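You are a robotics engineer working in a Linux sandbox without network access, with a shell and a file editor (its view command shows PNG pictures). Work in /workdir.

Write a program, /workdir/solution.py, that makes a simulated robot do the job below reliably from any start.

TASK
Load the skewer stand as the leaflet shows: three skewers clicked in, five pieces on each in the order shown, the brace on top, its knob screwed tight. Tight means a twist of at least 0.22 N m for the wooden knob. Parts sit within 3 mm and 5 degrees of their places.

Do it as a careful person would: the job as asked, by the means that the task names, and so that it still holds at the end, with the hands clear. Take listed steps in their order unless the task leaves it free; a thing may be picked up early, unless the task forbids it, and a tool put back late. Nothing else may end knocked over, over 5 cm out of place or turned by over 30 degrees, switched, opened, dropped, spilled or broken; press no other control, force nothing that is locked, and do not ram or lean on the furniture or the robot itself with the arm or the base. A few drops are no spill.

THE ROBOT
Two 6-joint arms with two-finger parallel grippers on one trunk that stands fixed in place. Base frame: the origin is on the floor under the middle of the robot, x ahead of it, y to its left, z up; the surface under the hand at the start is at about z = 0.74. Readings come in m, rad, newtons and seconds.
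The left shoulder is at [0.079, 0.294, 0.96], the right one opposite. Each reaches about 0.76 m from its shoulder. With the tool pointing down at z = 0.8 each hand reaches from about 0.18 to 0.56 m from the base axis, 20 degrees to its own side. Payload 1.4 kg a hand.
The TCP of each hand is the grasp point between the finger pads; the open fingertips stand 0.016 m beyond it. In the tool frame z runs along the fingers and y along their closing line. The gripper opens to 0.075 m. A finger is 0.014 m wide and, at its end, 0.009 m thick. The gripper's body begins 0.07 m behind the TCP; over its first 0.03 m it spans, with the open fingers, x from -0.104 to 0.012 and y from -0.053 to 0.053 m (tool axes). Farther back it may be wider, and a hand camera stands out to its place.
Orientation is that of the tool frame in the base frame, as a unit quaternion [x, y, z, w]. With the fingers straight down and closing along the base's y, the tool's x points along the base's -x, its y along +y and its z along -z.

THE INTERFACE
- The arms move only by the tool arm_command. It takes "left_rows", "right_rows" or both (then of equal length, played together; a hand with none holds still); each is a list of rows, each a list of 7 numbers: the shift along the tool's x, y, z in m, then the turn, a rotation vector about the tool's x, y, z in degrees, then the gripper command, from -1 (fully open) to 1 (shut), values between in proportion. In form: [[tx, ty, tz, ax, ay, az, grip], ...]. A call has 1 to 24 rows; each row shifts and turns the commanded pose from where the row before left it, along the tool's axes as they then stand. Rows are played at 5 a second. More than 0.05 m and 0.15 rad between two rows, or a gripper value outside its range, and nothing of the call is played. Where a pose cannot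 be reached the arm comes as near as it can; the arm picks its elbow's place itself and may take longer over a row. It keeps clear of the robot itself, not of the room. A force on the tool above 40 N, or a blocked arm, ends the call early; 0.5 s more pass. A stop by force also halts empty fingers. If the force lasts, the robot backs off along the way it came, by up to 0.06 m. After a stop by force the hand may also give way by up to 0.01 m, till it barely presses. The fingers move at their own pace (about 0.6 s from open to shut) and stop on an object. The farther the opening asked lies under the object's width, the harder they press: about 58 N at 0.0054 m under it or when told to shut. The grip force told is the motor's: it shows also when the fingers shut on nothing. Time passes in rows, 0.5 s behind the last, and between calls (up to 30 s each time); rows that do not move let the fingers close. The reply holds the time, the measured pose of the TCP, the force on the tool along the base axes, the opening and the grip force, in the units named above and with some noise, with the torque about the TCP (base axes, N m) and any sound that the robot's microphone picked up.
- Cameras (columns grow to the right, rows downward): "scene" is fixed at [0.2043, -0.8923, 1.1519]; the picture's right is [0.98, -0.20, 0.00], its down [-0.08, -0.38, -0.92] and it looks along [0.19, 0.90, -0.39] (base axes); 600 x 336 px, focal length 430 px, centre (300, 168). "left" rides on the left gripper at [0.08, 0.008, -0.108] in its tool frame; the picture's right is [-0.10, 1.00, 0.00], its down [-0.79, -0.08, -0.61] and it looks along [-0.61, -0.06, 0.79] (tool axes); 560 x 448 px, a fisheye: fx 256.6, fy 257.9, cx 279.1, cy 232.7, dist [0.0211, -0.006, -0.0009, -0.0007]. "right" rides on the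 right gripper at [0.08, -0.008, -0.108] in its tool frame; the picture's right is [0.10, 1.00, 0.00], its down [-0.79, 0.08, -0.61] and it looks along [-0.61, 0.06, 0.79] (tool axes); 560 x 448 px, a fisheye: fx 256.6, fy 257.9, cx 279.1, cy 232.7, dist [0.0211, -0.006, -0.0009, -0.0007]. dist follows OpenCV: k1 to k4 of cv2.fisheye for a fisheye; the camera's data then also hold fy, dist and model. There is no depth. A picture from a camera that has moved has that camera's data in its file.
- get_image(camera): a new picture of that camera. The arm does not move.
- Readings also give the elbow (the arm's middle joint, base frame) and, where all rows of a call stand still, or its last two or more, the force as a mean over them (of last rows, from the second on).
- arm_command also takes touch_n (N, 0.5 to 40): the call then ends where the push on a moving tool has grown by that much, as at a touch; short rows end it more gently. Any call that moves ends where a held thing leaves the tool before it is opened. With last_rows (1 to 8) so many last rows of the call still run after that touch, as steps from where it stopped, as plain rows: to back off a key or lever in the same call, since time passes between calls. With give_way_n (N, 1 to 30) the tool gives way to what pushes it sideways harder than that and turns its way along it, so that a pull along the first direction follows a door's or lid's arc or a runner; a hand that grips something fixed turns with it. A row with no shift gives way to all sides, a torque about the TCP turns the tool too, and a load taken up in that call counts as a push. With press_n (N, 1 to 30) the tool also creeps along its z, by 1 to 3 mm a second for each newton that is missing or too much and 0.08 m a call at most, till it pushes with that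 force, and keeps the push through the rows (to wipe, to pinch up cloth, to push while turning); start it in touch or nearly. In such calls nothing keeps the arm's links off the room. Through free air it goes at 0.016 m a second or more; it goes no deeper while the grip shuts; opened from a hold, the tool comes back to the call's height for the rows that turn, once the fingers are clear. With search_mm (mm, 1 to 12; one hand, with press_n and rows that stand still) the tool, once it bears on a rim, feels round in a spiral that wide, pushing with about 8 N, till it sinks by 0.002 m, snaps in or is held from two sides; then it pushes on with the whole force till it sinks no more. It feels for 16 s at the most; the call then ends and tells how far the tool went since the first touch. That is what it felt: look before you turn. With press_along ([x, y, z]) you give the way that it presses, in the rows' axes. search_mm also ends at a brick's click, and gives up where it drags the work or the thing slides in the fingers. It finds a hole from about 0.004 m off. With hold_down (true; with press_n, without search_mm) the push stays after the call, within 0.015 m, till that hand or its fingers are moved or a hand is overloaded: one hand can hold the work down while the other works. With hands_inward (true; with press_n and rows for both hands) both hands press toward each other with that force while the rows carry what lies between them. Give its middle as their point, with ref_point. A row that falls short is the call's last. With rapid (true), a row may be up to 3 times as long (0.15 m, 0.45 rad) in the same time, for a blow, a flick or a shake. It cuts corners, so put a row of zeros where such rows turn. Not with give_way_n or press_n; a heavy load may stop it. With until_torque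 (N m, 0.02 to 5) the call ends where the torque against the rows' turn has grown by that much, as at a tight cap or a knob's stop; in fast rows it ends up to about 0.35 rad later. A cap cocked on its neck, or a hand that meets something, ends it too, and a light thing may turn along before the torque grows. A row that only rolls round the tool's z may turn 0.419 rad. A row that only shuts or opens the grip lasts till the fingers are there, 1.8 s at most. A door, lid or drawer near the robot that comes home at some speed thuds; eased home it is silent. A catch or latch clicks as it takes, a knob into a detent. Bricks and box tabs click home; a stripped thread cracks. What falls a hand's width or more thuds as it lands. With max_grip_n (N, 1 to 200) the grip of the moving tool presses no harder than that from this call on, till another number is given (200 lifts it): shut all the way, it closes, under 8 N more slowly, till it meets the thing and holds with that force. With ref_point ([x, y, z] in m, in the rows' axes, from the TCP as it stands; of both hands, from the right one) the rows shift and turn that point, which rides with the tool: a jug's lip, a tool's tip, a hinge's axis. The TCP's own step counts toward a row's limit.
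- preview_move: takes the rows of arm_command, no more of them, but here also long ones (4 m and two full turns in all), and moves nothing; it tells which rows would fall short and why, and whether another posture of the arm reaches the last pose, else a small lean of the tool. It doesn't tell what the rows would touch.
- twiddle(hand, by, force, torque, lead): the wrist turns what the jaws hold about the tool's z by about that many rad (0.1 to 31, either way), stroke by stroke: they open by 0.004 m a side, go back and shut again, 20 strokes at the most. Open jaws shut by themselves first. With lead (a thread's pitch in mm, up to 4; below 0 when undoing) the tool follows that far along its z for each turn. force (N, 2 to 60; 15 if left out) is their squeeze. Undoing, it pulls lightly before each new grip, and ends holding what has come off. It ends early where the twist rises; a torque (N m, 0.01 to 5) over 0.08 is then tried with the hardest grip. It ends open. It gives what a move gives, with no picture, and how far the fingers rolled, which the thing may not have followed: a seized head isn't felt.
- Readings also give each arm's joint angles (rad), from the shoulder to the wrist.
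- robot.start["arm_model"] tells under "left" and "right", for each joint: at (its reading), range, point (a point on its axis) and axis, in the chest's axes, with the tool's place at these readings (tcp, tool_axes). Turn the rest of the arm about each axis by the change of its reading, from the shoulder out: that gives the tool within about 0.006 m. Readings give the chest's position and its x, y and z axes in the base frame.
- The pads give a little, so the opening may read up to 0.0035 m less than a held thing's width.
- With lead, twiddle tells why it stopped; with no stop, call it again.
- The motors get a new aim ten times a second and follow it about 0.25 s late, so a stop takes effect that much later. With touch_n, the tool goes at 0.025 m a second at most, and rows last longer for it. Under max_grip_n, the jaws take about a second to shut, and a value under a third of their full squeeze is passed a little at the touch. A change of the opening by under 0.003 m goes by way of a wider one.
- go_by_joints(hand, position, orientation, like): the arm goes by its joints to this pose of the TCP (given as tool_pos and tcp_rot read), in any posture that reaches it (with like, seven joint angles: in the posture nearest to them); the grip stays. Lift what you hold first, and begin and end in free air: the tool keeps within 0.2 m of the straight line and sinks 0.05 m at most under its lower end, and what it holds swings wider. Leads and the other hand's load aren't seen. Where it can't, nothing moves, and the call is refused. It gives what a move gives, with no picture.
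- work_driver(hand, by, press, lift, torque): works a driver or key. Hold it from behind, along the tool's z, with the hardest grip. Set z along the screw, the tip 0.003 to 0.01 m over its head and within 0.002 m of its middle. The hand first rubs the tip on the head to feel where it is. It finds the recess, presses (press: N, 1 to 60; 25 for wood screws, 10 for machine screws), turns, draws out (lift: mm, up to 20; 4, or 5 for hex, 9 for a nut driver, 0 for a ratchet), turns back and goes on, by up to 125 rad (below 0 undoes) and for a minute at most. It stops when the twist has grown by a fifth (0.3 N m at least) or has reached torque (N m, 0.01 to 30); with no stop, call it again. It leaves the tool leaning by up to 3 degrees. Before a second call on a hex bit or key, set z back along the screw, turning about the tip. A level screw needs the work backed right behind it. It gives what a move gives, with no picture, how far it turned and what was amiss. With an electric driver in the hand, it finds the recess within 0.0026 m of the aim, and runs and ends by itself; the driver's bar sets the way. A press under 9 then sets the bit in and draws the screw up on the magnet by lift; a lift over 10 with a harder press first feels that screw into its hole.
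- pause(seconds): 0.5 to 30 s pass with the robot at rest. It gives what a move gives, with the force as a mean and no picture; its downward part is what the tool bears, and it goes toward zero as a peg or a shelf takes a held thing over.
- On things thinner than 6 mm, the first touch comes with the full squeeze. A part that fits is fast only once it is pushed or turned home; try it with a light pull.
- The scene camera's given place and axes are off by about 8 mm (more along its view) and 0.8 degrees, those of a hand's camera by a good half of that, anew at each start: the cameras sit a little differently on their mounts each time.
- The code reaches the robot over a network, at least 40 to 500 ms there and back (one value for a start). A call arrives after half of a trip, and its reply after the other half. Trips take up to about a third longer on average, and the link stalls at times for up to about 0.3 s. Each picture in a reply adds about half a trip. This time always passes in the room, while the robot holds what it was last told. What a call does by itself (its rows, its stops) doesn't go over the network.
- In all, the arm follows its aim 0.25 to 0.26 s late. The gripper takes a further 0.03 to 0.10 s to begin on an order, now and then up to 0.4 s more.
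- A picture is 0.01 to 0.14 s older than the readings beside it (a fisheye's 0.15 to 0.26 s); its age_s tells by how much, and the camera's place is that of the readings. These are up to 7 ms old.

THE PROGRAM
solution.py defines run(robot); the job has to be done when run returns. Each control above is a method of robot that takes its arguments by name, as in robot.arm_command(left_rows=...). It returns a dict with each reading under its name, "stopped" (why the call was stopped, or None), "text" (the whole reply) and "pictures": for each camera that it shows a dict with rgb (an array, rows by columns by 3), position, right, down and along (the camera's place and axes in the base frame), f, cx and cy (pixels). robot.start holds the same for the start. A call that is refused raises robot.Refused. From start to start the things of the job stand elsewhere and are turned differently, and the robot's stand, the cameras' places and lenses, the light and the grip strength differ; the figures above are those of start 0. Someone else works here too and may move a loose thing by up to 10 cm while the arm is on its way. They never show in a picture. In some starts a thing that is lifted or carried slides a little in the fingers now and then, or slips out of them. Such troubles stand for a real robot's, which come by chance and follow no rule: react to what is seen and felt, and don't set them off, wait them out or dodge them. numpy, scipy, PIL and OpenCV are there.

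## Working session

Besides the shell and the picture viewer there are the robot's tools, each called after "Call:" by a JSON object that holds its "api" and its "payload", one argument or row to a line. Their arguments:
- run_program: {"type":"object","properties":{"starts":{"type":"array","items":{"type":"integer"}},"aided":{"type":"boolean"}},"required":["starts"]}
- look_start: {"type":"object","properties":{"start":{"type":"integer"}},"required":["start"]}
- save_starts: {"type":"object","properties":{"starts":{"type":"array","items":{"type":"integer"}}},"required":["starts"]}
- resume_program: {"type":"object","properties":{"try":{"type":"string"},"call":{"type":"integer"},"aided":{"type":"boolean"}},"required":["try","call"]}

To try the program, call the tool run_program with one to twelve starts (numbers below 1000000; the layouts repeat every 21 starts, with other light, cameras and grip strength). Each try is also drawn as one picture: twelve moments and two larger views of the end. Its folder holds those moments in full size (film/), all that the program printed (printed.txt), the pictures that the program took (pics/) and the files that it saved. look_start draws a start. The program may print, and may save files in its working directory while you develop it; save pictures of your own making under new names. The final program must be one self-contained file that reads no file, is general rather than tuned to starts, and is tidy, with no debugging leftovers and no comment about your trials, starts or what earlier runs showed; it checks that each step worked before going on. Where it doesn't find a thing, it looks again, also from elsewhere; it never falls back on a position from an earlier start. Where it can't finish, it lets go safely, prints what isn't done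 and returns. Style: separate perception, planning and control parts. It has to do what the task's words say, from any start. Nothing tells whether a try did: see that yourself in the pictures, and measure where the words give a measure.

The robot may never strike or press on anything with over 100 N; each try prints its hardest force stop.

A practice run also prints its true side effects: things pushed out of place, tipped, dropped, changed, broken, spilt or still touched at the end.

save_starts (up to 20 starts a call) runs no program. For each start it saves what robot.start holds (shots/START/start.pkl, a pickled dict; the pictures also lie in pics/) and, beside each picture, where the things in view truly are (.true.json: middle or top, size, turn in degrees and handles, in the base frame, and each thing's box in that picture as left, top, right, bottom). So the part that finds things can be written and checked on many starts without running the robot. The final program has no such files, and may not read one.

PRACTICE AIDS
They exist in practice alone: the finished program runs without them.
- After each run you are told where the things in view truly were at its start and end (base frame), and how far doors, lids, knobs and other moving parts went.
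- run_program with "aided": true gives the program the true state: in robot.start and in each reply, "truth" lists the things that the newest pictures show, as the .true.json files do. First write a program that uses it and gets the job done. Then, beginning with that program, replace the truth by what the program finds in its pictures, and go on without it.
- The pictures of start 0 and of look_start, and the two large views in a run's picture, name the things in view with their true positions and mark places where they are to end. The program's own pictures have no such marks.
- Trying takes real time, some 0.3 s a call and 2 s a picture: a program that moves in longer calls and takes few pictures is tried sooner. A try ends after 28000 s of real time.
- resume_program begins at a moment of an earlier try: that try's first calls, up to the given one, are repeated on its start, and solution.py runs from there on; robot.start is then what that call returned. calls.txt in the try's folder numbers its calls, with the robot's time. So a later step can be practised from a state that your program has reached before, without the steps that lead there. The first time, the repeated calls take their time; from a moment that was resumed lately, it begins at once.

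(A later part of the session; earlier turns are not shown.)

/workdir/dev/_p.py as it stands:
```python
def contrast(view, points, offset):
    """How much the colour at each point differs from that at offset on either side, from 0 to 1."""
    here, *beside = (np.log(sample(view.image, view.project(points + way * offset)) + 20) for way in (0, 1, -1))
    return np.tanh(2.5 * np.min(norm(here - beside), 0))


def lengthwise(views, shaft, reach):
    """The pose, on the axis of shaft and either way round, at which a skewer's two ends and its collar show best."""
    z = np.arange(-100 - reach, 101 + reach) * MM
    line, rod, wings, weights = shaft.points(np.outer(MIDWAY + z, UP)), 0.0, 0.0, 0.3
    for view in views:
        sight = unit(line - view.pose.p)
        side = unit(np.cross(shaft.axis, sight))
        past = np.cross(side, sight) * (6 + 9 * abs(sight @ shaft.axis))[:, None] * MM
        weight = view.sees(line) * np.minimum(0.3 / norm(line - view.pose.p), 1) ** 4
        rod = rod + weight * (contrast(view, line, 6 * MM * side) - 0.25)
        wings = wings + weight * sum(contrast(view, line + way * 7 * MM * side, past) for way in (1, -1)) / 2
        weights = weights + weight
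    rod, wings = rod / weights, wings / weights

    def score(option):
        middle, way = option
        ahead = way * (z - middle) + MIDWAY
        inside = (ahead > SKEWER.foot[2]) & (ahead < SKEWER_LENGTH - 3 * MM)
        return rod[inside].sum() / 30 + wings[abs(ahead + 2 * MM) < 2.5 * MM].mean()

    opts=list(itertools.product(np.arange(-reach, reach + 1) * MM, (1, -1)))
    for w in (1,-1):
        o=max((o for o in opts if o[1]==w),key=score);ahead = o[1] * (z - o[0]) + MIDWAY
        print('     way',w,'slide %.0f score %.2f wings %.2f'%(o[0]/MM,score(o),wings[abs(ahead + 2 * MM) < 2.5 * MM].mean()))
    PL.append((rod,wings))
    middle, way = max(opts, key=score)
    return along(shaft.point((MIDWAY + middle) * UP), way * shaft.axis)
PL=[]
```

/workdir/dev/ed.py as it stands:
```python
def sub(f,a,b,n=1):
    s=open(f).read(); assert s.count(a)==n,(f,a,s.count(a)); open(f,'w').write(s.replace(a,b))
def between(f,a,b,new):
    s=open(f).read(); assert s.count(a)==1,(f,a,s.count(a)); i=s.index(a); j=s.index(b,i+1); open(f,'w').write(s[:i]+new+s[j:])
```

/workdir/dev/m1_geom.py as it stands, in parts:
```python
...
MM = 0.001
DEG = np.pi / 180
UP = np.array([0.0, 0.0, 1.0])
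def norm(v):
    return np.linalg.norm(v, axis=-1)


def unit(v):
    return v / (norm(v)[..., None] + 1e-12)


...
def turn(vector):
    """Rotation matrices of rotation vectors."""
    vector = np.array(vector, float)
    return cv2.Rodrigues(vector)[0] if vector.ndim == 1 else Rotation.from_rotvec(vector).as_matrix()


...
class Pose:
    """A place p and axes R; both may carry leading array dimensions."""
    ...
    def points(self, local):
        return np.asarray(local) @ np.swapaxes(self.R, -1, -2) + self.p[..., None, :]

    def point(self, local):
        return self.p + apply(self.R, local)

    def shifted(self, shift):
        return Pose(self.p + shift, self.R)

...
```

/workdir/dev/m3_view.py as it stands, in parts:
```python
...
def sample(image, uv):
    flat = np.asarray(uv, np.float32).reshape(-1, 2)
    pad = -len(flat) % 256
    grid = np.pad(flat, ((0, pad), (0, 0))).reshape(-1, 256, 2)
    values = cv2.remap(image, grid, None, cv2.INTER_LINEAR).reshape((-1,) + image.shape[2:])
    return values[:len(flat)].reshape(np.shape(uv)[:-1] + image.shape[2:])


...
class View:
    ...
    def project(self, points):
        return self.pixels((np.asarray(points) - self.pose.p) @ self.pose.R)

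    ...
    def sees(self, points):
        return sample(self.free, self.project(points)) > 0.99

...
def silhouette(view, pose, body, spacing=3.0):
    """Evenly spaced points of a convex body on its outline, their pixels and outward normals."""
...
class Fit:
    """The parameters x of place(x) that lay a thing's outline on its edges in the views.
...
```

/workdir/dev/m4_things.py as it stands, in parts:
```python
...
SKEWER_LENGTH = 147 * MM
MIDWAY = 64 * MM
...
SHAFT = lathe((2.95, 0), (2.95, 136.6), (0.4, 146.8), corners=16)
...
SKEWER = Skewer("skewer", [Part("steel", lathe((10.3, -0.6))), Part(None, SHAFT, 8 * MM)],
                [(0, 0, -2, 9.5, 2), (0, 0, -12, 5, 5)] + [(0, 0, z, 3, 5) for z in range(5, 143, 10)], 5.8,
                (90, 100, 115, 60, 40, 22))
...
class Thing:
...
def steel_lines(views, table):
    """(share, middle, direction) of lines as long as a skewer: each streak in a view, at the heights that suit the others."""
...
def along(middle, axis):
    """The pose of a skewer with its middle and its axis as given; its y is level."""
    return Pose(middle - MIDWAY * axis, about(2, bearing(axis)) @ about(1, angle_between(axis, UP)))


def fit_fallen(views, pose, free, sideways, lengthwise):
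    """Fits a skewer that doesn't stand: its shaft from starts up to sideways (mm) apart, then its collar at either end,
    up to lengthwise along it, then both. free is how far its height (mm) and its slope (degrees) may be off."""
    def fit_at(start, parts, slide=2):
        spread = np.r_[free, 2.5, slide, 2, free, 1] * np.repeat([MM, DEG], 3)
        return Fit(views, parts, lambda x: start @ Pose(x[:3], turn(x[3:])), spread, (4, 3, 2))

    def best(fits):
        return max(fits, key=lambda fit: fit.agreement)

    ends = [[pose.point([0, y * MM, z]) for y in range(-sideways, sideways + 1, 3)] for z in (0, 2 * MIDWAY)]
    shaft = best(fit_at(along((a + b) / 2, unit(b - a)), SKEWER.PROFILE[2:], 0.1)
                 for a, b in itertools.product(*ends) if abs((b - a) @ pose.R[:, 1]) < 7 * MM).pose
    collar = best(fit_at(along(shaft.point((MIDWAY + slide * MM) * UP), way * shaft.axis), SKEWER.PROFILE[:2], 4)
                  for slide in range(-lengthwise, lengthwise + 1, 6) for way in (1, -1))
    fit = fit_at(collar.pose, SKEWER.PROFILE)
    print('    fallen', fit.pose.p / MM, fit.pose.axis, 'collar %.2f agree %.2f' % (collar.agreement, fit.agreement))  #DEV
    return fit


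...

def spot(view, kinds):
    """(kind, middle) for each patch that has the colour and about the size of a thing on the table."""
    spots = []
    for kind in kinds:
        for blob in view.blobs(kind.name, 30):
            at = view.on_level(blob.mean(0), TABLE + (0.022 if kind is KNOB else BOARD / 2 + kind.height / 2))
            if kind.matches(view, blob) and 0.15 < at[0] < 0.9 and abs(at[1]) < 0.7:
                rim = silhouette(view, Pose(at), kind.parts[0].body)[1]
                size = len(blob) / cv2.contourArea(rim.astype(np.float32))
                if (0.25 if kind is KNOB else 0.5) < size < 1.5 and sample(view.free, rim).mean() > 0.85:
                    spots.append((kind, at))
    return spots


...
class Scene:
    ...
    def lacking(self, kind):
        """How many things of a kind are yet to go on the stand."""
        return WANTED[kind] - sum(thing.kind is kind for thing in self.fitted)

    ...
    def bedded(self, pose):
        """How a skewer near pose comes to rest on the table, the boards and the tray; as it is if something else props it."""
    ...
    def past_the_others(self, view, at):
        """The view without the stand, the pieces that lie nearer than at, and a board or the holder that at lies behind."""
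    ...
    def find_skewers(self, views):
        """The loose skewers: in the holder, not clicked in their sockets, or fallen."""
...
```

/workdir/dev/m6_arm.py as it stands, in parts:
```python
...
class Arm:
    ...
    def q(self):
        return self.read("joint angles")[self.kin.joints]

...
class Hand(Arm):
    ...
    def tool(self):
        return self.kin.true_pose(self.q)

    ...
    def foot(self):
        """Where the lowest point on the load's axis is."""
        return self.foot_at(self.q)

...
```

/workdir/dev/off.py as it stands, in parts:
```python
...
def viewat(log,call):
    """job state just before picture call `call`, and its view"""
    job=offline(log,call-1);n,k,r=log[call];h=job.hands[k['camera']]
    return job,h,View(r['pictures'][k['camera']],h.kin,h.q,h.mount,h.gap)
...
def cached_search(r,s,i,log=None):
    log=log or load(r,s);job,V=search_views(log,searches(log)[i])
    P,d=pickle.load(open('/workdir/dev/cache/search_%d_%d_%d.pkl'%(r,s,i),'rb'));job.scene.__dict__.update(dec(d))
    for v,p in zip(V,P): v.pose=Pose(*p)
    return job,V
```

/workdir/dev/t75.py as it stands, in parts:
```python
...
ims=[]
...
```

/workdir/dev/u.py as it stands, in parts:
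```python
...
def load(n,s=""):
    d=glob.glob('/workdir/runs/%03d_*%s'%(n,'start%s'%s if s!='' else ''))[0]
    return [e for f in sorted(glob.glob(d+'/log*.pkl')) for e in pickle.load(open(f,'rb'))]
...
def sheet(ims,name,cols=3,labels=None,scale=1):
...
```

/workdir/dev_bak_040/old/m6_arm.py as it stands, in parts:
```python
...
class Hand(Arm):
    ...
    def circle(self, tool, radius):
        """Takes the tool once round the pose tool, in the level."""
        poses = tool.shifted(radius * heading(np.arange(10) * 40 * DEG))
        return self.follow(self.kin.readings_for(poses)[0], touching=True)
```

```bash
cd /workdir/dev; cat > _e.py <<'EOF'
from ed import *
f='m4_things.py'
between(f,'def fit_fallen(views','def spot(view, kinds):','''def contrast(view, points, offset):
    """How much the colour at each point differs from that at offset on either side, from 0 to 1."""
    here, *beside = (np.log(sample(view.image, view.project(points + way * offset)) + 20) for way in (0, 1, -1))
    return np.tanh(2.5 * np.min(norm(here - beside), 0))


def slide_along(views, shaft, reach):
    """How well a skewer's length and its collar show on the axis of shaft, and its pose, within reach (mm) either way round."""
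    z = np.arange(-100 - reach, 101 + reach) * MM
    line, rod, wings, weights = shaft.points(np.outer(MIDWAY + z, UP)), 0.0, 0.0, 0.3
    for view in views:
        sight = unit(line - view.pose.p)
        side = unit(np.cross(shaft.axis, sight))
        past = np.cross(side, sight) * (6 + 9 * abs(sight @ shaft.axis))[:, None] * MM
        weight = view.sees(line) * np.minimum(0.3 / norm(line - view.pose.p), 1) ** 4
        rod = rod + weight * (contrast(view, line, 6 * MM * side) - 0.25)
        wings = wings + weight * sum(contrast(view, line + way * 7 * MM * side, past) for way in (1, -1)) / 2
        weights = weights + weight
    options = []
    for middle, way in itertools.product(np.arange(-reach, reach + 1) * MM, (1, -1)):
        ahead = way * (z - middle) + MIDWAY
        inside, collar = (ahead > SKEWER.foot[2]) & (ahead < SKEWER_LENGTH - 3 * MM), abs(ahead + 2 * MM) < 2.5 * MM
        options.append(((rod / weights)[inside & ~collar].sum() / 30 + (wings / weights)[collar].mean(), middle, way))
    print('      ways', ['%.2f %.0f' % (max(o for o in options if o[2] == w)[0], max(o for o in options if o[2] == w)[1] / MM) for w in (1, -1)])  #DEV
    clarity, middle, way = max(options)
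    return clarity, along(shaft.point((MIDWAY + middle) * UP), way * shaft.axis)


def fit_fallen(views, pose, free, sideways, lengthwise):
    """Fits a skewer that doesn't stand, up to sideways and lengthwise (mm) from pose: first its shaft, then all of it.

    free is how far its height (mm) and its slope (degrees) may be off.
    """
    def fit_at(start, parts, slide):
        spread = np.r_[free, 2.5, slide, 2, free, 1] * np.repeat([MM, DEG], 3)
        return Fit(views, parts, lambda x: start @ Pose(x[:3], turn(x[3:])), spread, (4, 3, 2))

    ends = [[pose.point([0, y * MM, z]) for y in range(-sideways, sideways + 1, 3)] for z in (0, 2 * MIDWAY)]
    shafts = [fit_at(along((a + b) / 2, unit(b - a)), SKEWER.PROFILE[2:], 0.1)
              for a, b in itertools.product(*ends) if abs((b - a) @ pose.R[:, 1]) < 7 * MM]
    clarity, pose = slide_along(views, max(shafts, key=lambda fit: fit.agreement).pose, lengthwise)
    fit = fit_at(pose, SKEWER.PROFILE, 2)
    fit.merit = clarity * fit.agreement
    print('    fallen', fit.pose.p / MM, fit.pose.axis, 'clarity %.2f agree %.2f' % (clarity, fit.agreement))  #DEV
    return fit


def find_fallen(views, table, standing):
    """The skewers, other than those standing, that lie or lean anywhere on the table, the clearest first."""
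    tried, fits = [], []
    for share, middle, axis in steel_lines(views, table):
        if share > 0.4 and len(tried) < 6 and all(norm(middle - other) > 0.02 for other in tried):
            tried.append(middle)
            fits.append(fit_fallen(views, along(middle, axis), 2.5, 0, 36))
    poses = [thing.pose for thing in standing]
    for fit in sorted(fits, key=lambda fit: -fit.merit):
        if fit.merit > 1.0 and all(norm(np.cross(pose.axis, fit.pose.points(SHAFT) - pose.p)).max() > 0.025 for pose in poses):
            poses.append(fit.pose)
    return [Thing(SKEWER, pose) for pose in poses[len(standing):]]


''')
EOF
python3 _e.py; cat ed.py; cat > _a.py <<'EOF'
from off import *
for r,s,ii in [(41,436,[0,1,2]),(41,438,[0,1,2]),(19,7,[0]),(41,424,[0,1,2]),(43,436,[0,1,2,3])]:
    log=load(r,s)
    for i in ii:
        job,V=cached_search(r,s,i,log);S=job.scene
        print(r,s,i,'lacking',S.lacking(SKEWER))
        for t in S.find_skewers(V): print('  ->',t.pose.p/MM,t.pose.axis)
EOF
time python3 _a.py
```

```text
def sub(f,a,b,n=1):
    s=open(f).read(); assert s.count(a)==n,(f,a,s.count(a)); open(f,'w').write(s.replace(a,b))
def between(f,a,b,new):
    s=open(f).read(); assert s.count(a)==1,(f,a,s.count(a)); i=s.index(a); j=s.index(b,i+1); open(f,'w').write(s[:i]+new+s[j:])
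41 436 0 lacking 2
      ways ['4.16 3', '3.99 8']
    fallen [ 396.933 -139.95   758.375] [-0.206  0.978  0.044] clarity 4.16 agree 0.89
      ways ['0.93 -18', '0.81 -23']
    fallen [ 316.512 -390.833  825.092] [ 0.653  0.497 -0.571] clarity 0.93 agree 0.27
      ways ['1.22 -22', '1.19 -18']
    fallen [ 532.176 -180.462  851.408] [ 0.572  0.423 -0.703] clarity 1.22 agree 0.30
      ways ['0.72 -36', '0.66 -36']
    fallen [ 536.879 -287.398  842.685] [ 0.69   0.081 -0.719] clarity 0.72 agree 0.23
      ways ['0.99 29', '1.07 29']
    fallen [539.906 -46.121 843.044] [ 0.435 -0.709 -0.555] clarity 1.07 agree 0.34
      ways ['0.91 6', '0.74 11']
    fallen [ 340.275 -371.094  779.223] [ 0.794  0.562 -0.232] clarity 0.91 agree 0.29
  -> [ 485.094 -455.933  774.499] [-0.  0.  1.]
  -> [ 396.934 -139.955  755.3  ] [-0.206  0.977  0.05 ]
41 436 1 lacking 1
      ways ['4.19 2', '3.97 7']
    fallen [ 396.402 -140.646  758.154] [-0.207  0.977  0.048] clarity 4.19 agree 0.88
      ways ['1.29 0', '1.43 -7']
    fallen [ 313.189 -382.274  875.683] [ 0.396 -0.451 -0.8  ] clarity 1.43 agree 0.28
      ways ['1.41 -29', '1.44 -24']
    fallen [ 607.979 -272.152  767.074] [-0.563 -0.289  0.775] clarity 1.44 agree 0.25
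      ways ['1.00 -3', '1.30 5']
    fallen [ 624.688 -134.375  749.965] [0.505 0.096 0.858] clarity 1.30 agree 0.36
      ways ['0.65 36', '0.74 -23']
    fallen [595.547 -75.85  770.838] [ 0.291 -0.91  -0.294] clarity 0.74 agree 0.32
      ways ['1.12 36', '1.12 36']
    fallen [628.016  43.373 738.222] [-0.054 -0.998  0.036] clarity 1.12 agree 0.34
  -> [ 396.403 -140.647  755.3  ] [-0.207  0.977  0.05 ]
41 436 2 lacking 1
      ways ['0.89 -36', '0.92 -30']
    fallen [ 349.396 -367.704  790.343] [-0.492 -0.263  0.83 ] clarity 0.92 agree 0.29
      ways ['3.81 4', '3.65 8']
    fallen [ 396.021 -139.015  758.613] [-0.206  0.977  0.045] clarity 3.81 agree 0.86
      ways ['0.74 1', '0.83 -36']
    fallen [ 352.709 -368.079  777.981] [ 0.354 -0.799 -0.487] clarity 0.83 agree 0.30
      ways ['0.78 -26', '0.89 -22']
    fallen [ 560.013 -282.199  840.045] [ 0.541  0.224 -0.811] clarity 0.89 agree 0.26
      ways ['1.65 23', '1.52 36']
    fallen [ 588.362 -263.817  896.821] [ 0.66  -0.131 -0.739] clarity 1.65 agree 0.27
      ways ['0.97 -29', '0.75 -35']
    fallen [471.822 105.402 951.794] [ 0.583 -0.133 -0.802] clarity 0.97 agree 0.32
  -> [ 396.021 -139.019  755.3  ] [-0.206  0.977  0.05 ]
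41 438 0 lacking 3
      ways ['3.55 8', '3.03 2']
    fallen [ 386.742 -163.901  760.545] [0.149 0.981 0.12 ] clarity 3.55 agree 0.82
      ways ['0.90 36', '0.88 17']
    fallen [653.63  -92.991 776.601] [-0.56   0.643  0.522] clarity 0.90 agree 0.32
      ways ['2.30 9', '2.04 -4']
    fallen [ 375.717 -144.46   796.526] [ 0.273  0.942 -0.193] clarity 2.30 agree 0.41
      ways ['0.58 -36', '0.63 -36']
    fallen [ 666.321 -230.575  760.454] [-0.715 -0.23   0.661] clarity 0.63 agree 0.28
      ways ['1.04 24', '0.91 35']
    fallen [ 616.088 -131.292  804.585] [ 0.626  0.551 -0.552] clarity 1.04 agree 0.31
      ways ['0.61 25', '0.67 29']
    fallen [610.55   -8.154 803.594] [ 0.513 -0.741 -0.433] clarity 0.67 agree 0.35
  -> [ 567.576 -361.05   774.499] [0. 0. 1.]
  -> [ 552.405 -307.922  774.499] [0. 0. 1.]
  -> [ 386.742 -163.901  760.545] [0.149 0.981 0.12 ]
41 438 1 lacking 1
      ways ['3.65 6', '3.06 4']
    fallen [ 386.573 -161.088  761.805] [0.154 0.982 0.109] clarity 3.65 agree 0.77
      ways ['1.34 15', '1.10 9']
    fallen [ 502.522 -468.371  767.448] [-0.757  0.18   0.628] clarity 1.34 agree 0.27
      ways ['1.16 32', '1.04 36']
    fallen [668.583 -92.314 762.029] [-0.482  0.814  0.324] clarity 1.16 agree 0.33
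      ways ['0.99 16', '0.91 20']
    fallen [615.812 -78.901 808.915] [ 0.656 -0.405 -0.637] clarity 0.99 agree 0.28
      ways ['1.44 -3', '0.94 5']
    fallen [681.866 -97.499 756.851] [0.533 0.081 0.842] clarity 1.44 agree 0.36
      ways ['0.63 36', '0.68 23']
    fallen [634.075  -9.603 789.915] [ 0.368 -0.855 -0.364] clarity 0.68 agree 0.35
  -> [ 386.573 -161.088  761.805] [0.154 0.982 0.109]
41 438 2 lacking 1
      ways ['3.14 7', '2.71 2']
    fallen [ 386.272 -161.891  760.226] [0.148 0.98  0.133] clarity 3.14 agree 0.81
      ways ['1.22 26', '1.37 -8']
    fallen [ 480.609 -467.62   794.972] [-0.763  0.067  0.643] clarity 1.37 agree 0.22
      ways ['1.06 36', '1.04 36']
    fallen [ 676.184 -196.264  866.19 ] [-0.75  -0.159  0.642] clarity 1.06 agree 0.24
  -> [ 386.272 -161.891  760.226] [0.148 0.98  0.133]
19 7 0 lacking 3
      ways ['3.19 -3', '3.35 -8']
    fallen [ 490.973 -110.148  757.798] [0.971 0.204 0.121] clarity 3.35 agree 0.78
      ways ['3.02 0', '3.24 -6']
    fallen [ 398.753 -273.518  762.701] [ 0.253 -0.964 -0.077] clarity 3.24 agree 0.70
      ways ['2.99 -1', '2.68 -2']
    fallen [ 435.676 -330.619  761.165] [-0.631  0.768 -0.108] clarity 2.99 agree 0.66
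      ways ['1.33 8', '1.31 36']
    fallen [ 547.368 -264.919  838.507] [ 0.631  0.276 -0.725] clarity 1.33 agree 0.22
      ways ['1.39 -34', '1.44 -30']
    fallen [ 623.233 -234.894  755.638] [-0.654 -0.233  0.72 ] clarity 1.44 agree 0.25
      ways ['1.04 -8', '1.17 -30']
    fallen [ 641.176 -234.185  745.108] [-0.56  -0.121  0.819] clarity 1.17 agree 0.22
  -> [ 490.994 -110.144  755.572] [0.973 0.205 0.11 ]
  -> [ 398.753 -273.518  762.701] [ 0.253 -0.964 -0.077]
  -> [ 435.684 -330.629  760.017] [-0.63   0.768 -0.115]
41 424 0 lacking 0
41 424 1 lacking 0
41 424 2 lacking 0
43 436 0 lacking 2
      ways ['3.24 2', '3.82 -2']
    fallen [ 424.831 -196.225  757.437] [-0.944 -0.303  0.13 ] clarity 3.82 agree 0.86
      ways ['1.28 -36', '1.09 -8']
    fallen [ 516.714 -323.681  874.562] [ 0.596  0.263 -0.759] clarity 1.28 agree 0.27
      ways ['0.86 36', '0.64 -6']
    fallen [ 329.419 -377.895  782.797] [ 0.775  0.583 -0.243] clarity 0.86 agree 0.27
      ways ['1.36 35', '1.30 36']
    fallen [ 602.466 -119.771  768.524] [-0.581 -0.292  0.76 ] clarity 1.36 agree 0.31
      ways ['1.19 -24', '1.04 -36']
    fallen [ 637.713 -149.494  790.559] [-0.661 -0.041  0.749] clarity 1.19 agree 0.25
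      ways ['1.18 -27', '1.14 -36']
    fallen [ 543.188 -188.86   837.025] [ 0.537  0.553 -0.637] clarity 1.18 agree 0.33
  -> [ 484.95  -456.073  774.499] [-0.  0.  1.]
  -> [ 424.782 -196.24   755.42 ] [-0.947 -0.303  0.105]
43 436 1 lacking 1
      ways ['3.45 -4', '3.12 0']
    fallen [ 428.768 -282.924  751.582] [-0.989  0.14  -0.041] clarity 3.45 agree 0.73
      ways ['1.12 0', '1.16 -10']
    fallen [ 323.34  -379.231  858.06 ] [ 0.401 -0.504 -0.765] clarity 1.16 agree 0.31
      ways ['1.13 1', '1.08 12']
    fallen [ 317.057 -376.219  839.798] [ 0.539  0.277 -0.796] clarity 1.13 agree 0.28
      ways ['2.77 5', '2.56 6']
    fallen [ 302.432 -594.103  752.958] [ 0.835  0.546 -0.075] clarity 2.77 agree 0.71
      ways ['2.17 8', '2.08 10']
    fallen [ 286.072 -543.183  833.161] [ 0.854  0.272 -0.444] clarity 2.17 agree 0.31
      ways ['2.35 -4', '2.24 -1']
    fallen [ 296.956 -590.974  762.168] [0.616 0.712 0.336] clarity 2.35 agree 0.47
  -> [ 428.776 -282.925  750.1  ] [-0.989  0.14  -0.05 ]
  -> [ 302.455 -594.088  750.099] [ 0.836  0.547 -0.05 ]
  -> [ 296.956 -590.974  762.168] [0.616 0.712 0.336]
43 436 2 lacking 1
      ways ['1.38 -36', '1.35 -21']
    fallen [ 278.629 -404.07   910.641] [ 0.481  0.269 -0.835] clarity 1.38 agree 0.30
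      ways ['2.51 -2', '2.32 17']
    fallen [ 427.513 -284.976  755.345] [-0.99   0.14  -0.022] clarity 2.51 agree 0.56
      ways ['1.67 -10', '1.50 7']
    fallen [ 426.949 -284.871  756.494] [-0.979  0.038  0.2  ] clarity 1.67 agree 0.47
      ways ['1.18 0', '0.98 4']
    fallen [ 355.042 -430.393  801.215] [ 0.421 -0.001 -0.907] clarity 1.18 agree 0.30
      ways ['0.98 14', '0.91 -12']
    fallen [ 348.861 -389.463  785.477] [ 0.516  0.707 -0.484] clarity 0.98 agree 0.31
      ways ['2.30 8', '2.22 -1']
    fallen [ 292.237 -583.419  779.749] [ 0.854  0.387 -0.348] clarity 2.30 agree 0.45
  -> [ 427.513 -284.976  755.345] [-0.99   0.14  -0.022]
  -> [ 292.237 -583.419  779.749] [ 0.854  0.387 -0.348]
43 436 3 lacking 1
      ways ['3.10 -2', '2.87 2']
    fallen [ 429.854 -282.737  751.906] [-0.989  0.138 -0.044] clarity 3.10 agree 0.67
      ways ['2.63 3', '2.36 8']
    fallen [ 293.75  -588.92   768.718] [0.255 0.665 0.701] clarity 2.63 agree 0.45
      ways ['2.87 5', '2.58 2']
    fallen [ 304.071 -593.617  752.269] [ 0.83   0.553 -0.065] clarity 2.87 agree 0.73
      ways ['0.76 22', '0.71 -32']
    fallen [ 332.876 -378.148  790.643] [ 0.598 -0.748 -0.287] clarity 0.76 agree 0.27
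      ways ['1.18 -35', '1.23 -30']
    fallen [ 607.754 -118.428  761.444] [-0.546 -0.549  0.632] clarity 1.23 agree 0.35
      ways ['0.83 0', '0.81 -36']
    fallen [ 550.974 -162.001  890.57 ] [ 0.642  0.139 -0.754] clarity 0.83 agree 0.27
  -> [ 304.083 -593.609  750.099] [ 0.831  0.554 -0.05 ]
  -> [ 429.859 -282.738  750.1  ] [-0.989  0.138 -0.05 ]
  -> [ 293.75  -588.92   768.718] [0.255 0.665 0.701]
real	0m58.281s
user	0m58.111s
sys	0m0.484s
```

```bash
cd /workdir/dev; sed -i 's/if fit.merit > 1.0 and all(norm(np.cross/if fit.merit > 1.3 and all(norm(np.cross/' m4_things.py; cat > t93.py <<'EOF'
from off import *
import sys
r,s=int(sys.argv[1]),int(sys.argv[2]);log=load(r,s);ims=[];lab=[]
for c in eval(sys.argv[3]):
    job,h,v=viewat(log,c);S=job.scene;tag=log[c][1]['tag']
    ts=[t for t in S.loose if t.kind is SKEWER and not t.in_holder]
    if not ts: continue
    t=min(ts,key=lambda t:norm(t.pose.point(MIDWAY*UP)-h.tool.p))
    print(c,tag,t.pose.p/MM,t.pose.axis)
    p=S.bedded(along(t.pose.point(MIDWAY*UP),t.pose.axis))
    w=S.past_the_others(v,p.p)
    fit=fit_fallen([w],p,1,9,12)
    v.image=255*(v.image/255)**0.8
    items=[(silhouette(v,fit.pose,q.body,6)[1],(255,0,0)) for q in SKEWER.PROFILE]+[(silhouette(v,p,q.body,9)[1],(0,0,255)) for q in SKEWER.PROFILE]
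    im=cv2.resize(v.image.astype(np.uint8),None,fx=1.2,fy=1.2,interpolation=cv2.INTER_CUBIC)
    for uv,col in items:
        for u in uv:
            if np.all(abs(u)<3000): cv2.circle(im,(int((u[0]+.5)*1.2),int((u[1]+.5)*1.2)),1,col,-1)
    ims.append(im[40:440,110:560]);lab.append('%d %s'%(c,tag))
sheet(ims,'a',4,lab)
EOF
python3 t93.py 43 436 "[116,120,152,154,158,163,215,217,219,247,273,277,283,286,288,292,299,308,336,338]"
```

```text
116 hover skewer [ 424.535 -196.361  757.541] [-0.944 -0.302  0.13 ]
      ways ['3.15 -11', '2.51 -10']
    fallen [ 433.737 -195.598  752.252] [-0.947 -0.296  0.12 ] clarity 3.15 agree 0.76
120 at skewer [ 433.28  -195.779  754.878] [-0.949 -0.297  0.103]
      ways ['3.01 -10', '2.74 -12']
    fallen [ 439.4   -192.185  754.986] [-0.949 -0.3    0.095] clarity 3.01 agree 0.70
152 hover skewer [ 302.414 -594.001  753.103] [ 0.835  0.545 -0.078]
      ways ['2.25 1', '1.98 -12']
    fallen [ 307.245 -600.948  750.232] [ 0.831  0.554 -0.058] clarity 2.25 agree 0.67
154 hover skewer [ 316.21  -266.952  746.949] [ 0.989 -0.141  0.047]
      ways ['2.23 -12', '2.64 -11']
    fallen [ 433.989 -277.57   749.549] [-0.992  0.12  -0.042] clarity 2.64 agree 0.71
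158 at skewer [ 318.881 -268.119  747.374] [ 0.966 -0.178  0.189]
      ways ['2.80 6', '2.71 7']
    fallen [ 324.25  -273.425  751.356] [ 0.965 -0.106  0.239] clarity 2.80 agree 0.46
163 hover skewer [ 318.881 -268.119  747.374] [ 0.966 -0.178  0.189]
      ways ['1.31 -12', '1.26 -12']
    fallen [ 307.932 -262.215  744.197] [ 0.976 -0.134  0.172] clarity 1.31 agree 0.63
215 hover skewer [ 303.869 -593.432  752.735] [ 0.833  0.549 -0.074]
      ways ['2.28 -2', '2.05 1']
    fallen [ 307.402 -600.256  751.049] [ 0.829  0.558 -0.037] clarity 2.28 agree 0.68
217 hover skewer [ 305.007 -596.791  749.97 ] [ 0.82   0.566 -0.089]
      ways ['1.20 -5', '0.80 -3']
    fallen [ 303.052 -603.822  750.748] [ 0.837  0.545 -0.052] clarity 1.20 agree 0.65
219 hover skewer [ 317.314 -266.843  746.726] [ 0.989 -0.141  0.053]
      ways ['1.99 -11', '2.32 -12']
    fallen [ 433.739 -277.194  751.213] [-0.991  0.114 -0.073] clarity 2.32 agree 0.71
247 hover skewer [ 302.79  -594.866  751.528] [ 0.828  0.558 -0.056]
      ways ['2.47 1', '2.58 2']
    fallen [ 412.107 -529.881  744.149] [-0.83  -0.553  0.072] clarity 2.58 agree 0.71
273 hover skewer [ 303.038 -592.6    754.407] [ 0.835  0.54  -0.106]
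      ways ['2.31 0', '2.07 2']
    fallen [ 307.601 -598.915  750.637] [ 0.832  0.554 -0.037] clarity 2.31 agree 0.73
277 at skewer [ 302.369 -591.731  751.152] [ 0.821  0.565 -0.078]
      ways ['3.33 1', '3.14 -5']
    fallen [ 308.081 -595.679  746.695] [ 0.826  0.562 -0.047] clarity 3.33 agree 0.63
283 at skewer [ 302.369 -591.731  751.152] [ 0.821  0.565 -0.078]
      ways ['3.27 -2', '3.07 0']
    fallen [ 302.984 -595.552  746.857] [ 0.83   0.556 -0.042] clarity 3.27 agree 0.71
286 hover skewer [ 302.369 -591.731  751.152] [ 0.821  0.565 -0.078]
      ways ['2.82 -2', '2.41 0']
    fallen [ 303.741 -597.614  750.913] [ 0.839  0.544 -0.036] clarity 2.82 agree 0.72
288 hover skewer [ 300.696 -593.25   748.071] [ 0.836  0.544 -0.072]
      ways ['1.09 -1', '0.80 -4']
    fallen [ 305.357 -598.635  750.797] [ 0.842  0.539 -0.028] clarity 1.09 agree 0.62
292 at skewer [ 305.413 -592.761  745.651] [0.836 0.524 0.166]
      ways ['2.23 8', '2.21 -6']
    fallen [ 312.497 -588.266  745.957] [0.817 0.551 0.168] clarity 2.23 agree 0.50
299 at skewer [ 305.413 -592.761  745.651] [0.836 0.524 0.166]
      ways ['0.79 -1', '1.26 -2']
    fallen [ 403.72  -520.633  763.68 ] [-0.826 -0.54  -0.161] clarity 1.26 agree 0.51
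308 hover skewer [ 305.413 -592.761  745.651] [0.836 0.524 0.166]
      ways ['2.56 -10', '2.21 -5']
    fallen [ 301.195 -601.137  744.74 ] [0.818 0.552 0.165] clarity 2.56 agree 0.75
336 hover skewer [ 302.366 -592.035  752.677] [ 0.834  0.548 -0.07 ]
      ways ['2.52 0', '2.36 -3']
    fallen [ 306.199 -596.835  749.698] [ 0.836  0.543 -0.079] clarity 2.52 agree 0.75
338 hover skewer [ 301.178 -594.947  751.577] [ 0.779  0.614 -0.128]
      ways ['2.22 2', '1.82 -5']
    fallen [ 302.614 -594.901  750.031] [ 0.828  0.547 -0.121] clarity 2.22 agree 0.49
```

View /workdir/v/a.png

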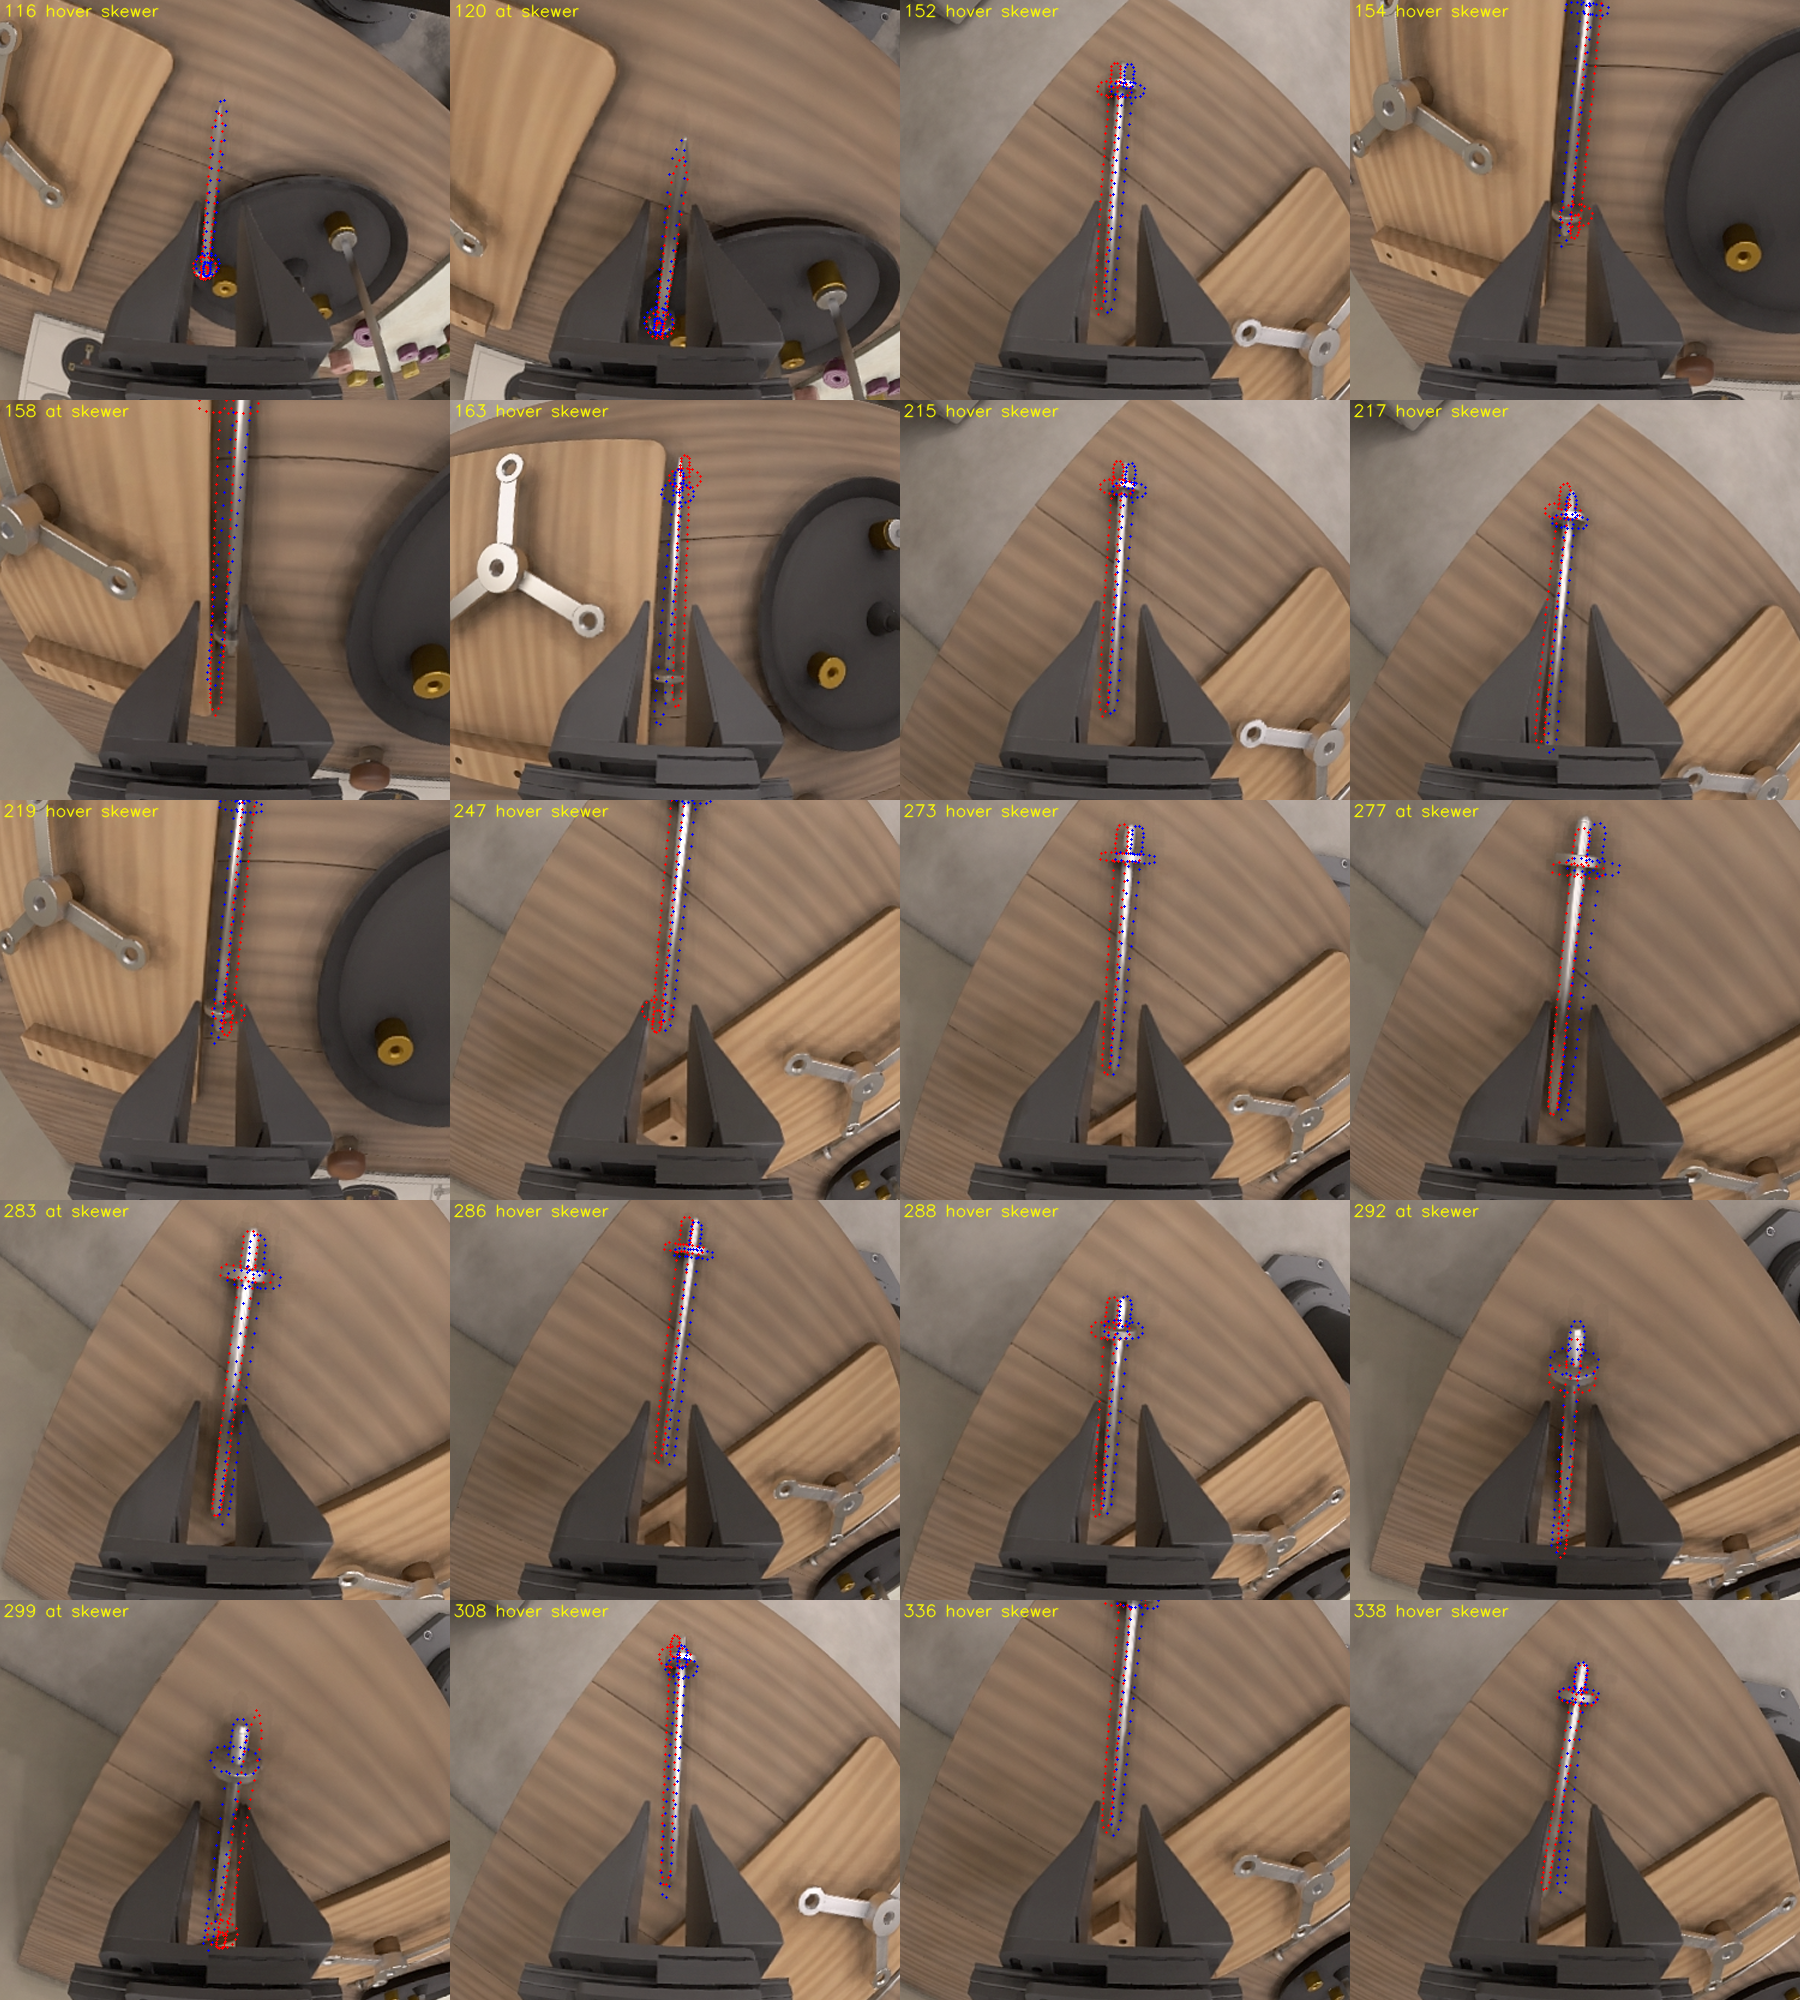

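```bash
cd /workdir/dev; cat > _e.py <<'EOF'
from ed import *
f='m4_things.py'
between(f,'def contrast(view, points, offset):','def spot(view, kinds):','''def contrast(view, points, offset, spread=(0,)):
    """How much the colour at each point differs from that at offset on either side, from 0 to 1.

    A change of tint counts more than one of brightness, as shadows and highlights keep their tint.
    """
    def colour(way):
        level = np.log(sample(view.image, view.project(points + way * offset)) + 20)
        return 4 * level - 3 * level.mean(-1, keepdims=True)

    beside = np.array([colour(1), colour(-1)])
    return np.mean([np.tanh(2.5 * norm(colour(way) - beside).min(0)) for way in spread], 0)


def profiles(views, line, axis):
    """How clearly a shaft shows at each point of a line, and how clearly a collar."""
    rod, wings, weights = 0.0, 0.0, 0.3
    for view in views:
        sight = unit(line - view.pose.p)
        side = unit(np.cross(axis, sight))
        past = np.cross(side, sight) * (6 + 9 * abs(np.sum(sight * axis, -1, keepdims=True))) * MM
        weight = view.sees(line) * np.minimum(0.3 / norm(line - view.pose.p), 1) ** 4
        rod = rod + weight * (contrast(view, line, 5.5 * MM * side, (-0.3, 0, 0.3)) - 0.25)
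        wings = wings + weight * sum(contrast(view, line + way * 7 * MM * side, past) for way in (1, -1)) / 2
        weights = weights + weight
    return rod / weights, wings / weights


def slide_along(views, shaft, reach, ways):
    """How well a skewer's length and its collar show on the axis of shaft, and its pose, within reach (mm) of that."""
    z = np.arange(-100 - reach, 101 + reach) * MM
    rod, wings = profiles(views, shaft.points(np.outer(MIDWAY + z, UP)), shaft.axis)
    options = []
    for middle, way in itertools.product(np.arange(-reach, reach + 1) * MM, ways):
        ahead = way * (z - middle) + MIDWAY
        inside, collar = (ahead > SKEWER.foot[2]) & (ahead < SKEWER_LENGTH - 3 * MM), abs(ahead + 2 * MM) < 2.5 * MM
        options.append((rod[inside & ~collar].sum() / 30 + wings[collar].mean(), middle, way))
    print('      ways', ['%.2f %.0f' % (max(o for o in options if o[2] == w)[0], max(o for o in options if o[2] == w)[1] / MM) for w in ways])  #DEV
    clarity, middle, way = max(options)
    return clarity, along(shaft.point((MIDWAY + middle) * UP), way * shaft.axis)


def recentre(view, pose):
    """How well a skewer that doesn't stand shows in one view, and its pose, shifted and turned level to suit that."""
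    pose, sideways = along(pose.point(MIDWAY * UP), pose.axis), np.arange(-12, 13) * MM
    a, b = np.array(list(itertools.product(*([pose.point([0, y, z]) for y in sideways] for z in (0, 2 * MIDWAY))))).swapaxes(0, 1)
    best = profiles([view], np.linspace(a, b, 40), unit(b - a))[0].sum(0).argmax()
    return slide_along([view], along((a[best] + b[best]) / 2, unit(b[best] - a[best])), 15, [1])


def fit_fallen(views, pose):
    """Fits a skewer that doesn't stand, on about the axis of pose: first its shaft, then all of it."""
    def fit_at(start, parts, slide):
        spread = np.r_[2.5, 2.5, slide, 2, 2.5, 1] * np.repeat([MM, DEG], 3)
        return Fit(views, parts, lambda x: start @ Pose(x[:3], turn(x[3:])), spread, (4, 3, 2))

    clarity, pose = slide_along(views, fit_at(pose, SKEWER.PROFILE[2:], 0.1).pose, 36, [1, -1])
    fit = fit_at(pose, SKEWER.PROFILE, 2)
    fit.merit = clarity * fit.agreement
    print('    fallen', fit.pose.p / MM, fit.pose.axis, 'clarity %.2f agree %.2f' % (clarity, fit.agreement))  #DEV
    return fit


def find_fallen(views, table, standing):
    """The skewers, other than those standing, that lie or lean anywhere on the table, the clearest first."""
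    tried, fits = [], []
    for share, middle, axis in steel_lines(views, table):
        if share > 0.4 and len(tried) < 6 and all(norm(middle - other) > 0.02 for other in tried):
            tried.append(middle)
            fits.append(fit_fallen(views, along(middle, axis)))
    poses = [thing.pose for thing in standing]
    for fit in sorted(fits, key=lambda fit: -fit.merit):
        if fit.merit > 1.3 and all(norm(np.cross(pose.axis, fit.pose.points(SHAFT) - pose.p)).max() > 0.025 for pose in poses):
            poses.append(fit.pose)
    return [Thing(SKEWER, pose) for pose in poses[len(standing):]]


''')
sub('t93.py',"fit=fit_fallen([w],p,1,9,12)","cl,q=recentre(w,p);fit=Thing(SKEWER,q);print('   ',(q.p-p.p)/MM,'clarity %.2f'%cl,'decoy %.2f'%recentre(w,p.shifted(0.03*p.R[:,1]))[0])")
sub('t93.py',"    w=S.past","    if len(sys.argv)>4: p=min([along(np.array(m)*MM+MIDWAY*unit(np.array(a)),unit(np.array(a))) for m,a in eval(sys.argv[4])],key=lambda q:norm(q.point(MIDWAY*UP)-p.point(MIDWAY*UP)))\n    w=S.past")
EOF
python3 _e.py; python3 t93.py 43 436 "[116,120,152,154,158,163,215,217,219,247,273,277,283,286,288,292,299,308,336,338]" "[([424.8,-196.2,755.4],[-.947,-.303,.105]),([428.8,-282.9,750.1],[-.989,.14,-.05]),([302.5,-594.1,750.1],[.836,.547,-.05])]" | grep -v ways
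```

```text
116 hover skewer [ 424.535 -196.361  757.541] [-0.944 -0.302  0.13 ]
    [ 9.153  0.755 -0.945] clarity 3.46 decoy 0.03
120 at skewer [ 433.28  -195.779  754.878] [-0.949 -0.297  0.103]
    [13.865  5.609 -1.575] clarity 3.16 decoy 0.13
152 hover skewer [ 302.414 -594.001  753.103] [ 0.835  0.545 -0.078]
    [-1.112 -5.582  0.2  ] clarity 3.41 decoy 0.04
154 hover skewer [ 316.21  -266.952  746.949] [ 0.989 -0.141  0.047]
    [ 2.974 -7.491  0.2  ] clarity 3.40 decoy 0.67
158 at skewer [ 318.881 -268.119  747.374] [ 0.966 -0.178  0.189]
    [  7.486 -11.23    0.45 ] clarity 3.17 decoy 1.51
163 hover skewer [ 318.881 -268.119  747.374] [ 0.966 -0.178  0.189]
    [ 1.831 -8.386  0.15 ] clarity 3.22 decoy 0.15
215 hover skewer [ 303.869 -593.432  752.735] [ 0.833  0.549 -0.074]
    [ 0.822 -3.066  0.05 ] clarity 3.41 decoy 0.04
217 hover skewer [ 305.007 -596.791  749.97 ] [ 0.82   0.566 -0.089]
    [-0.285 -5.022  0.15 ] clarity 3.30 decoy 0.06
219 hover skewer [ 317.314 -266.843  746.726] [ 0.989 -0.141  0.053]
    [ 2.974 -7.491  0.2  ] clarity 3.49 decoy 0.74
247 hover skewer [ 302.79  -594.866  751.528] [ 0.828  0.558 -0.056]
    [-0.005 -3.626  0.1  ] clarity 3.29 decoy -0.15
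273 hover skewer [ 303.038 -592.6    754.407] [ 0.835  0.54  -0.106]
    [ 1.929 -1.109 -0.05 ] clarity 3.36 decoy -0.01
277 at skewer [ 302.369 -591.731  751.152] [ 0.821  0.565 -0.078]
    [ 3.307 -1.403 -0.1  ] clarity 3.39 decoy 0.03
283 at skewer [ 302.369 -591.731  751.152] [ 0.821  0.565 -0.078]
    [ 0.002  0.001 -0.   ] clarity 3.24 decoy 0.11
286 hover skewer [ 302.369 -591.731  751.152] [ 0.821  0.565 -0.078]
    [-1.383  0.29   0.05 ] clarity 3.25 decoy 0.01
288 hover skewer [ 300.696 -593.25   748.071] [ 0.836  0.544 -0.072]
    [ 1.671  1.094 -0.1  ] clarity 3.38 decoy 0.10
292 at skewer [ 305.413 -592.761  745.651] [0.836 0.524 0.166]
    [ 6.686  4.375 -0.4  ] clarity 3.10 decoy 0.22
299 at skewer [ 305.413 -592.761  745.651] [0.836 0.524 0.166]
    [ 6.623  4.483 -0.4  ] clarity 3.03 decoy 0.19
308 hover skewer [ 305.413 -592.761  745.651] [0.836 0.524 0.166]
    [-2.493 -1.659  0.15 ] clarity 3.46 decoy 0.00
336 hover skewer [ 302.366 -592.035  752.677] [ 0.834  0.548 -0.07 ]
    [-1.671 -1.094  0.1  ] clarity 3.34 decoy -0.05
338 hover skewer [ 301.178 -594.947  751.577] [ 0.779  0.614 -0.128]
    [ 1.135 -1.645 -0.002] clarity 2.74 decoy 0.25
```

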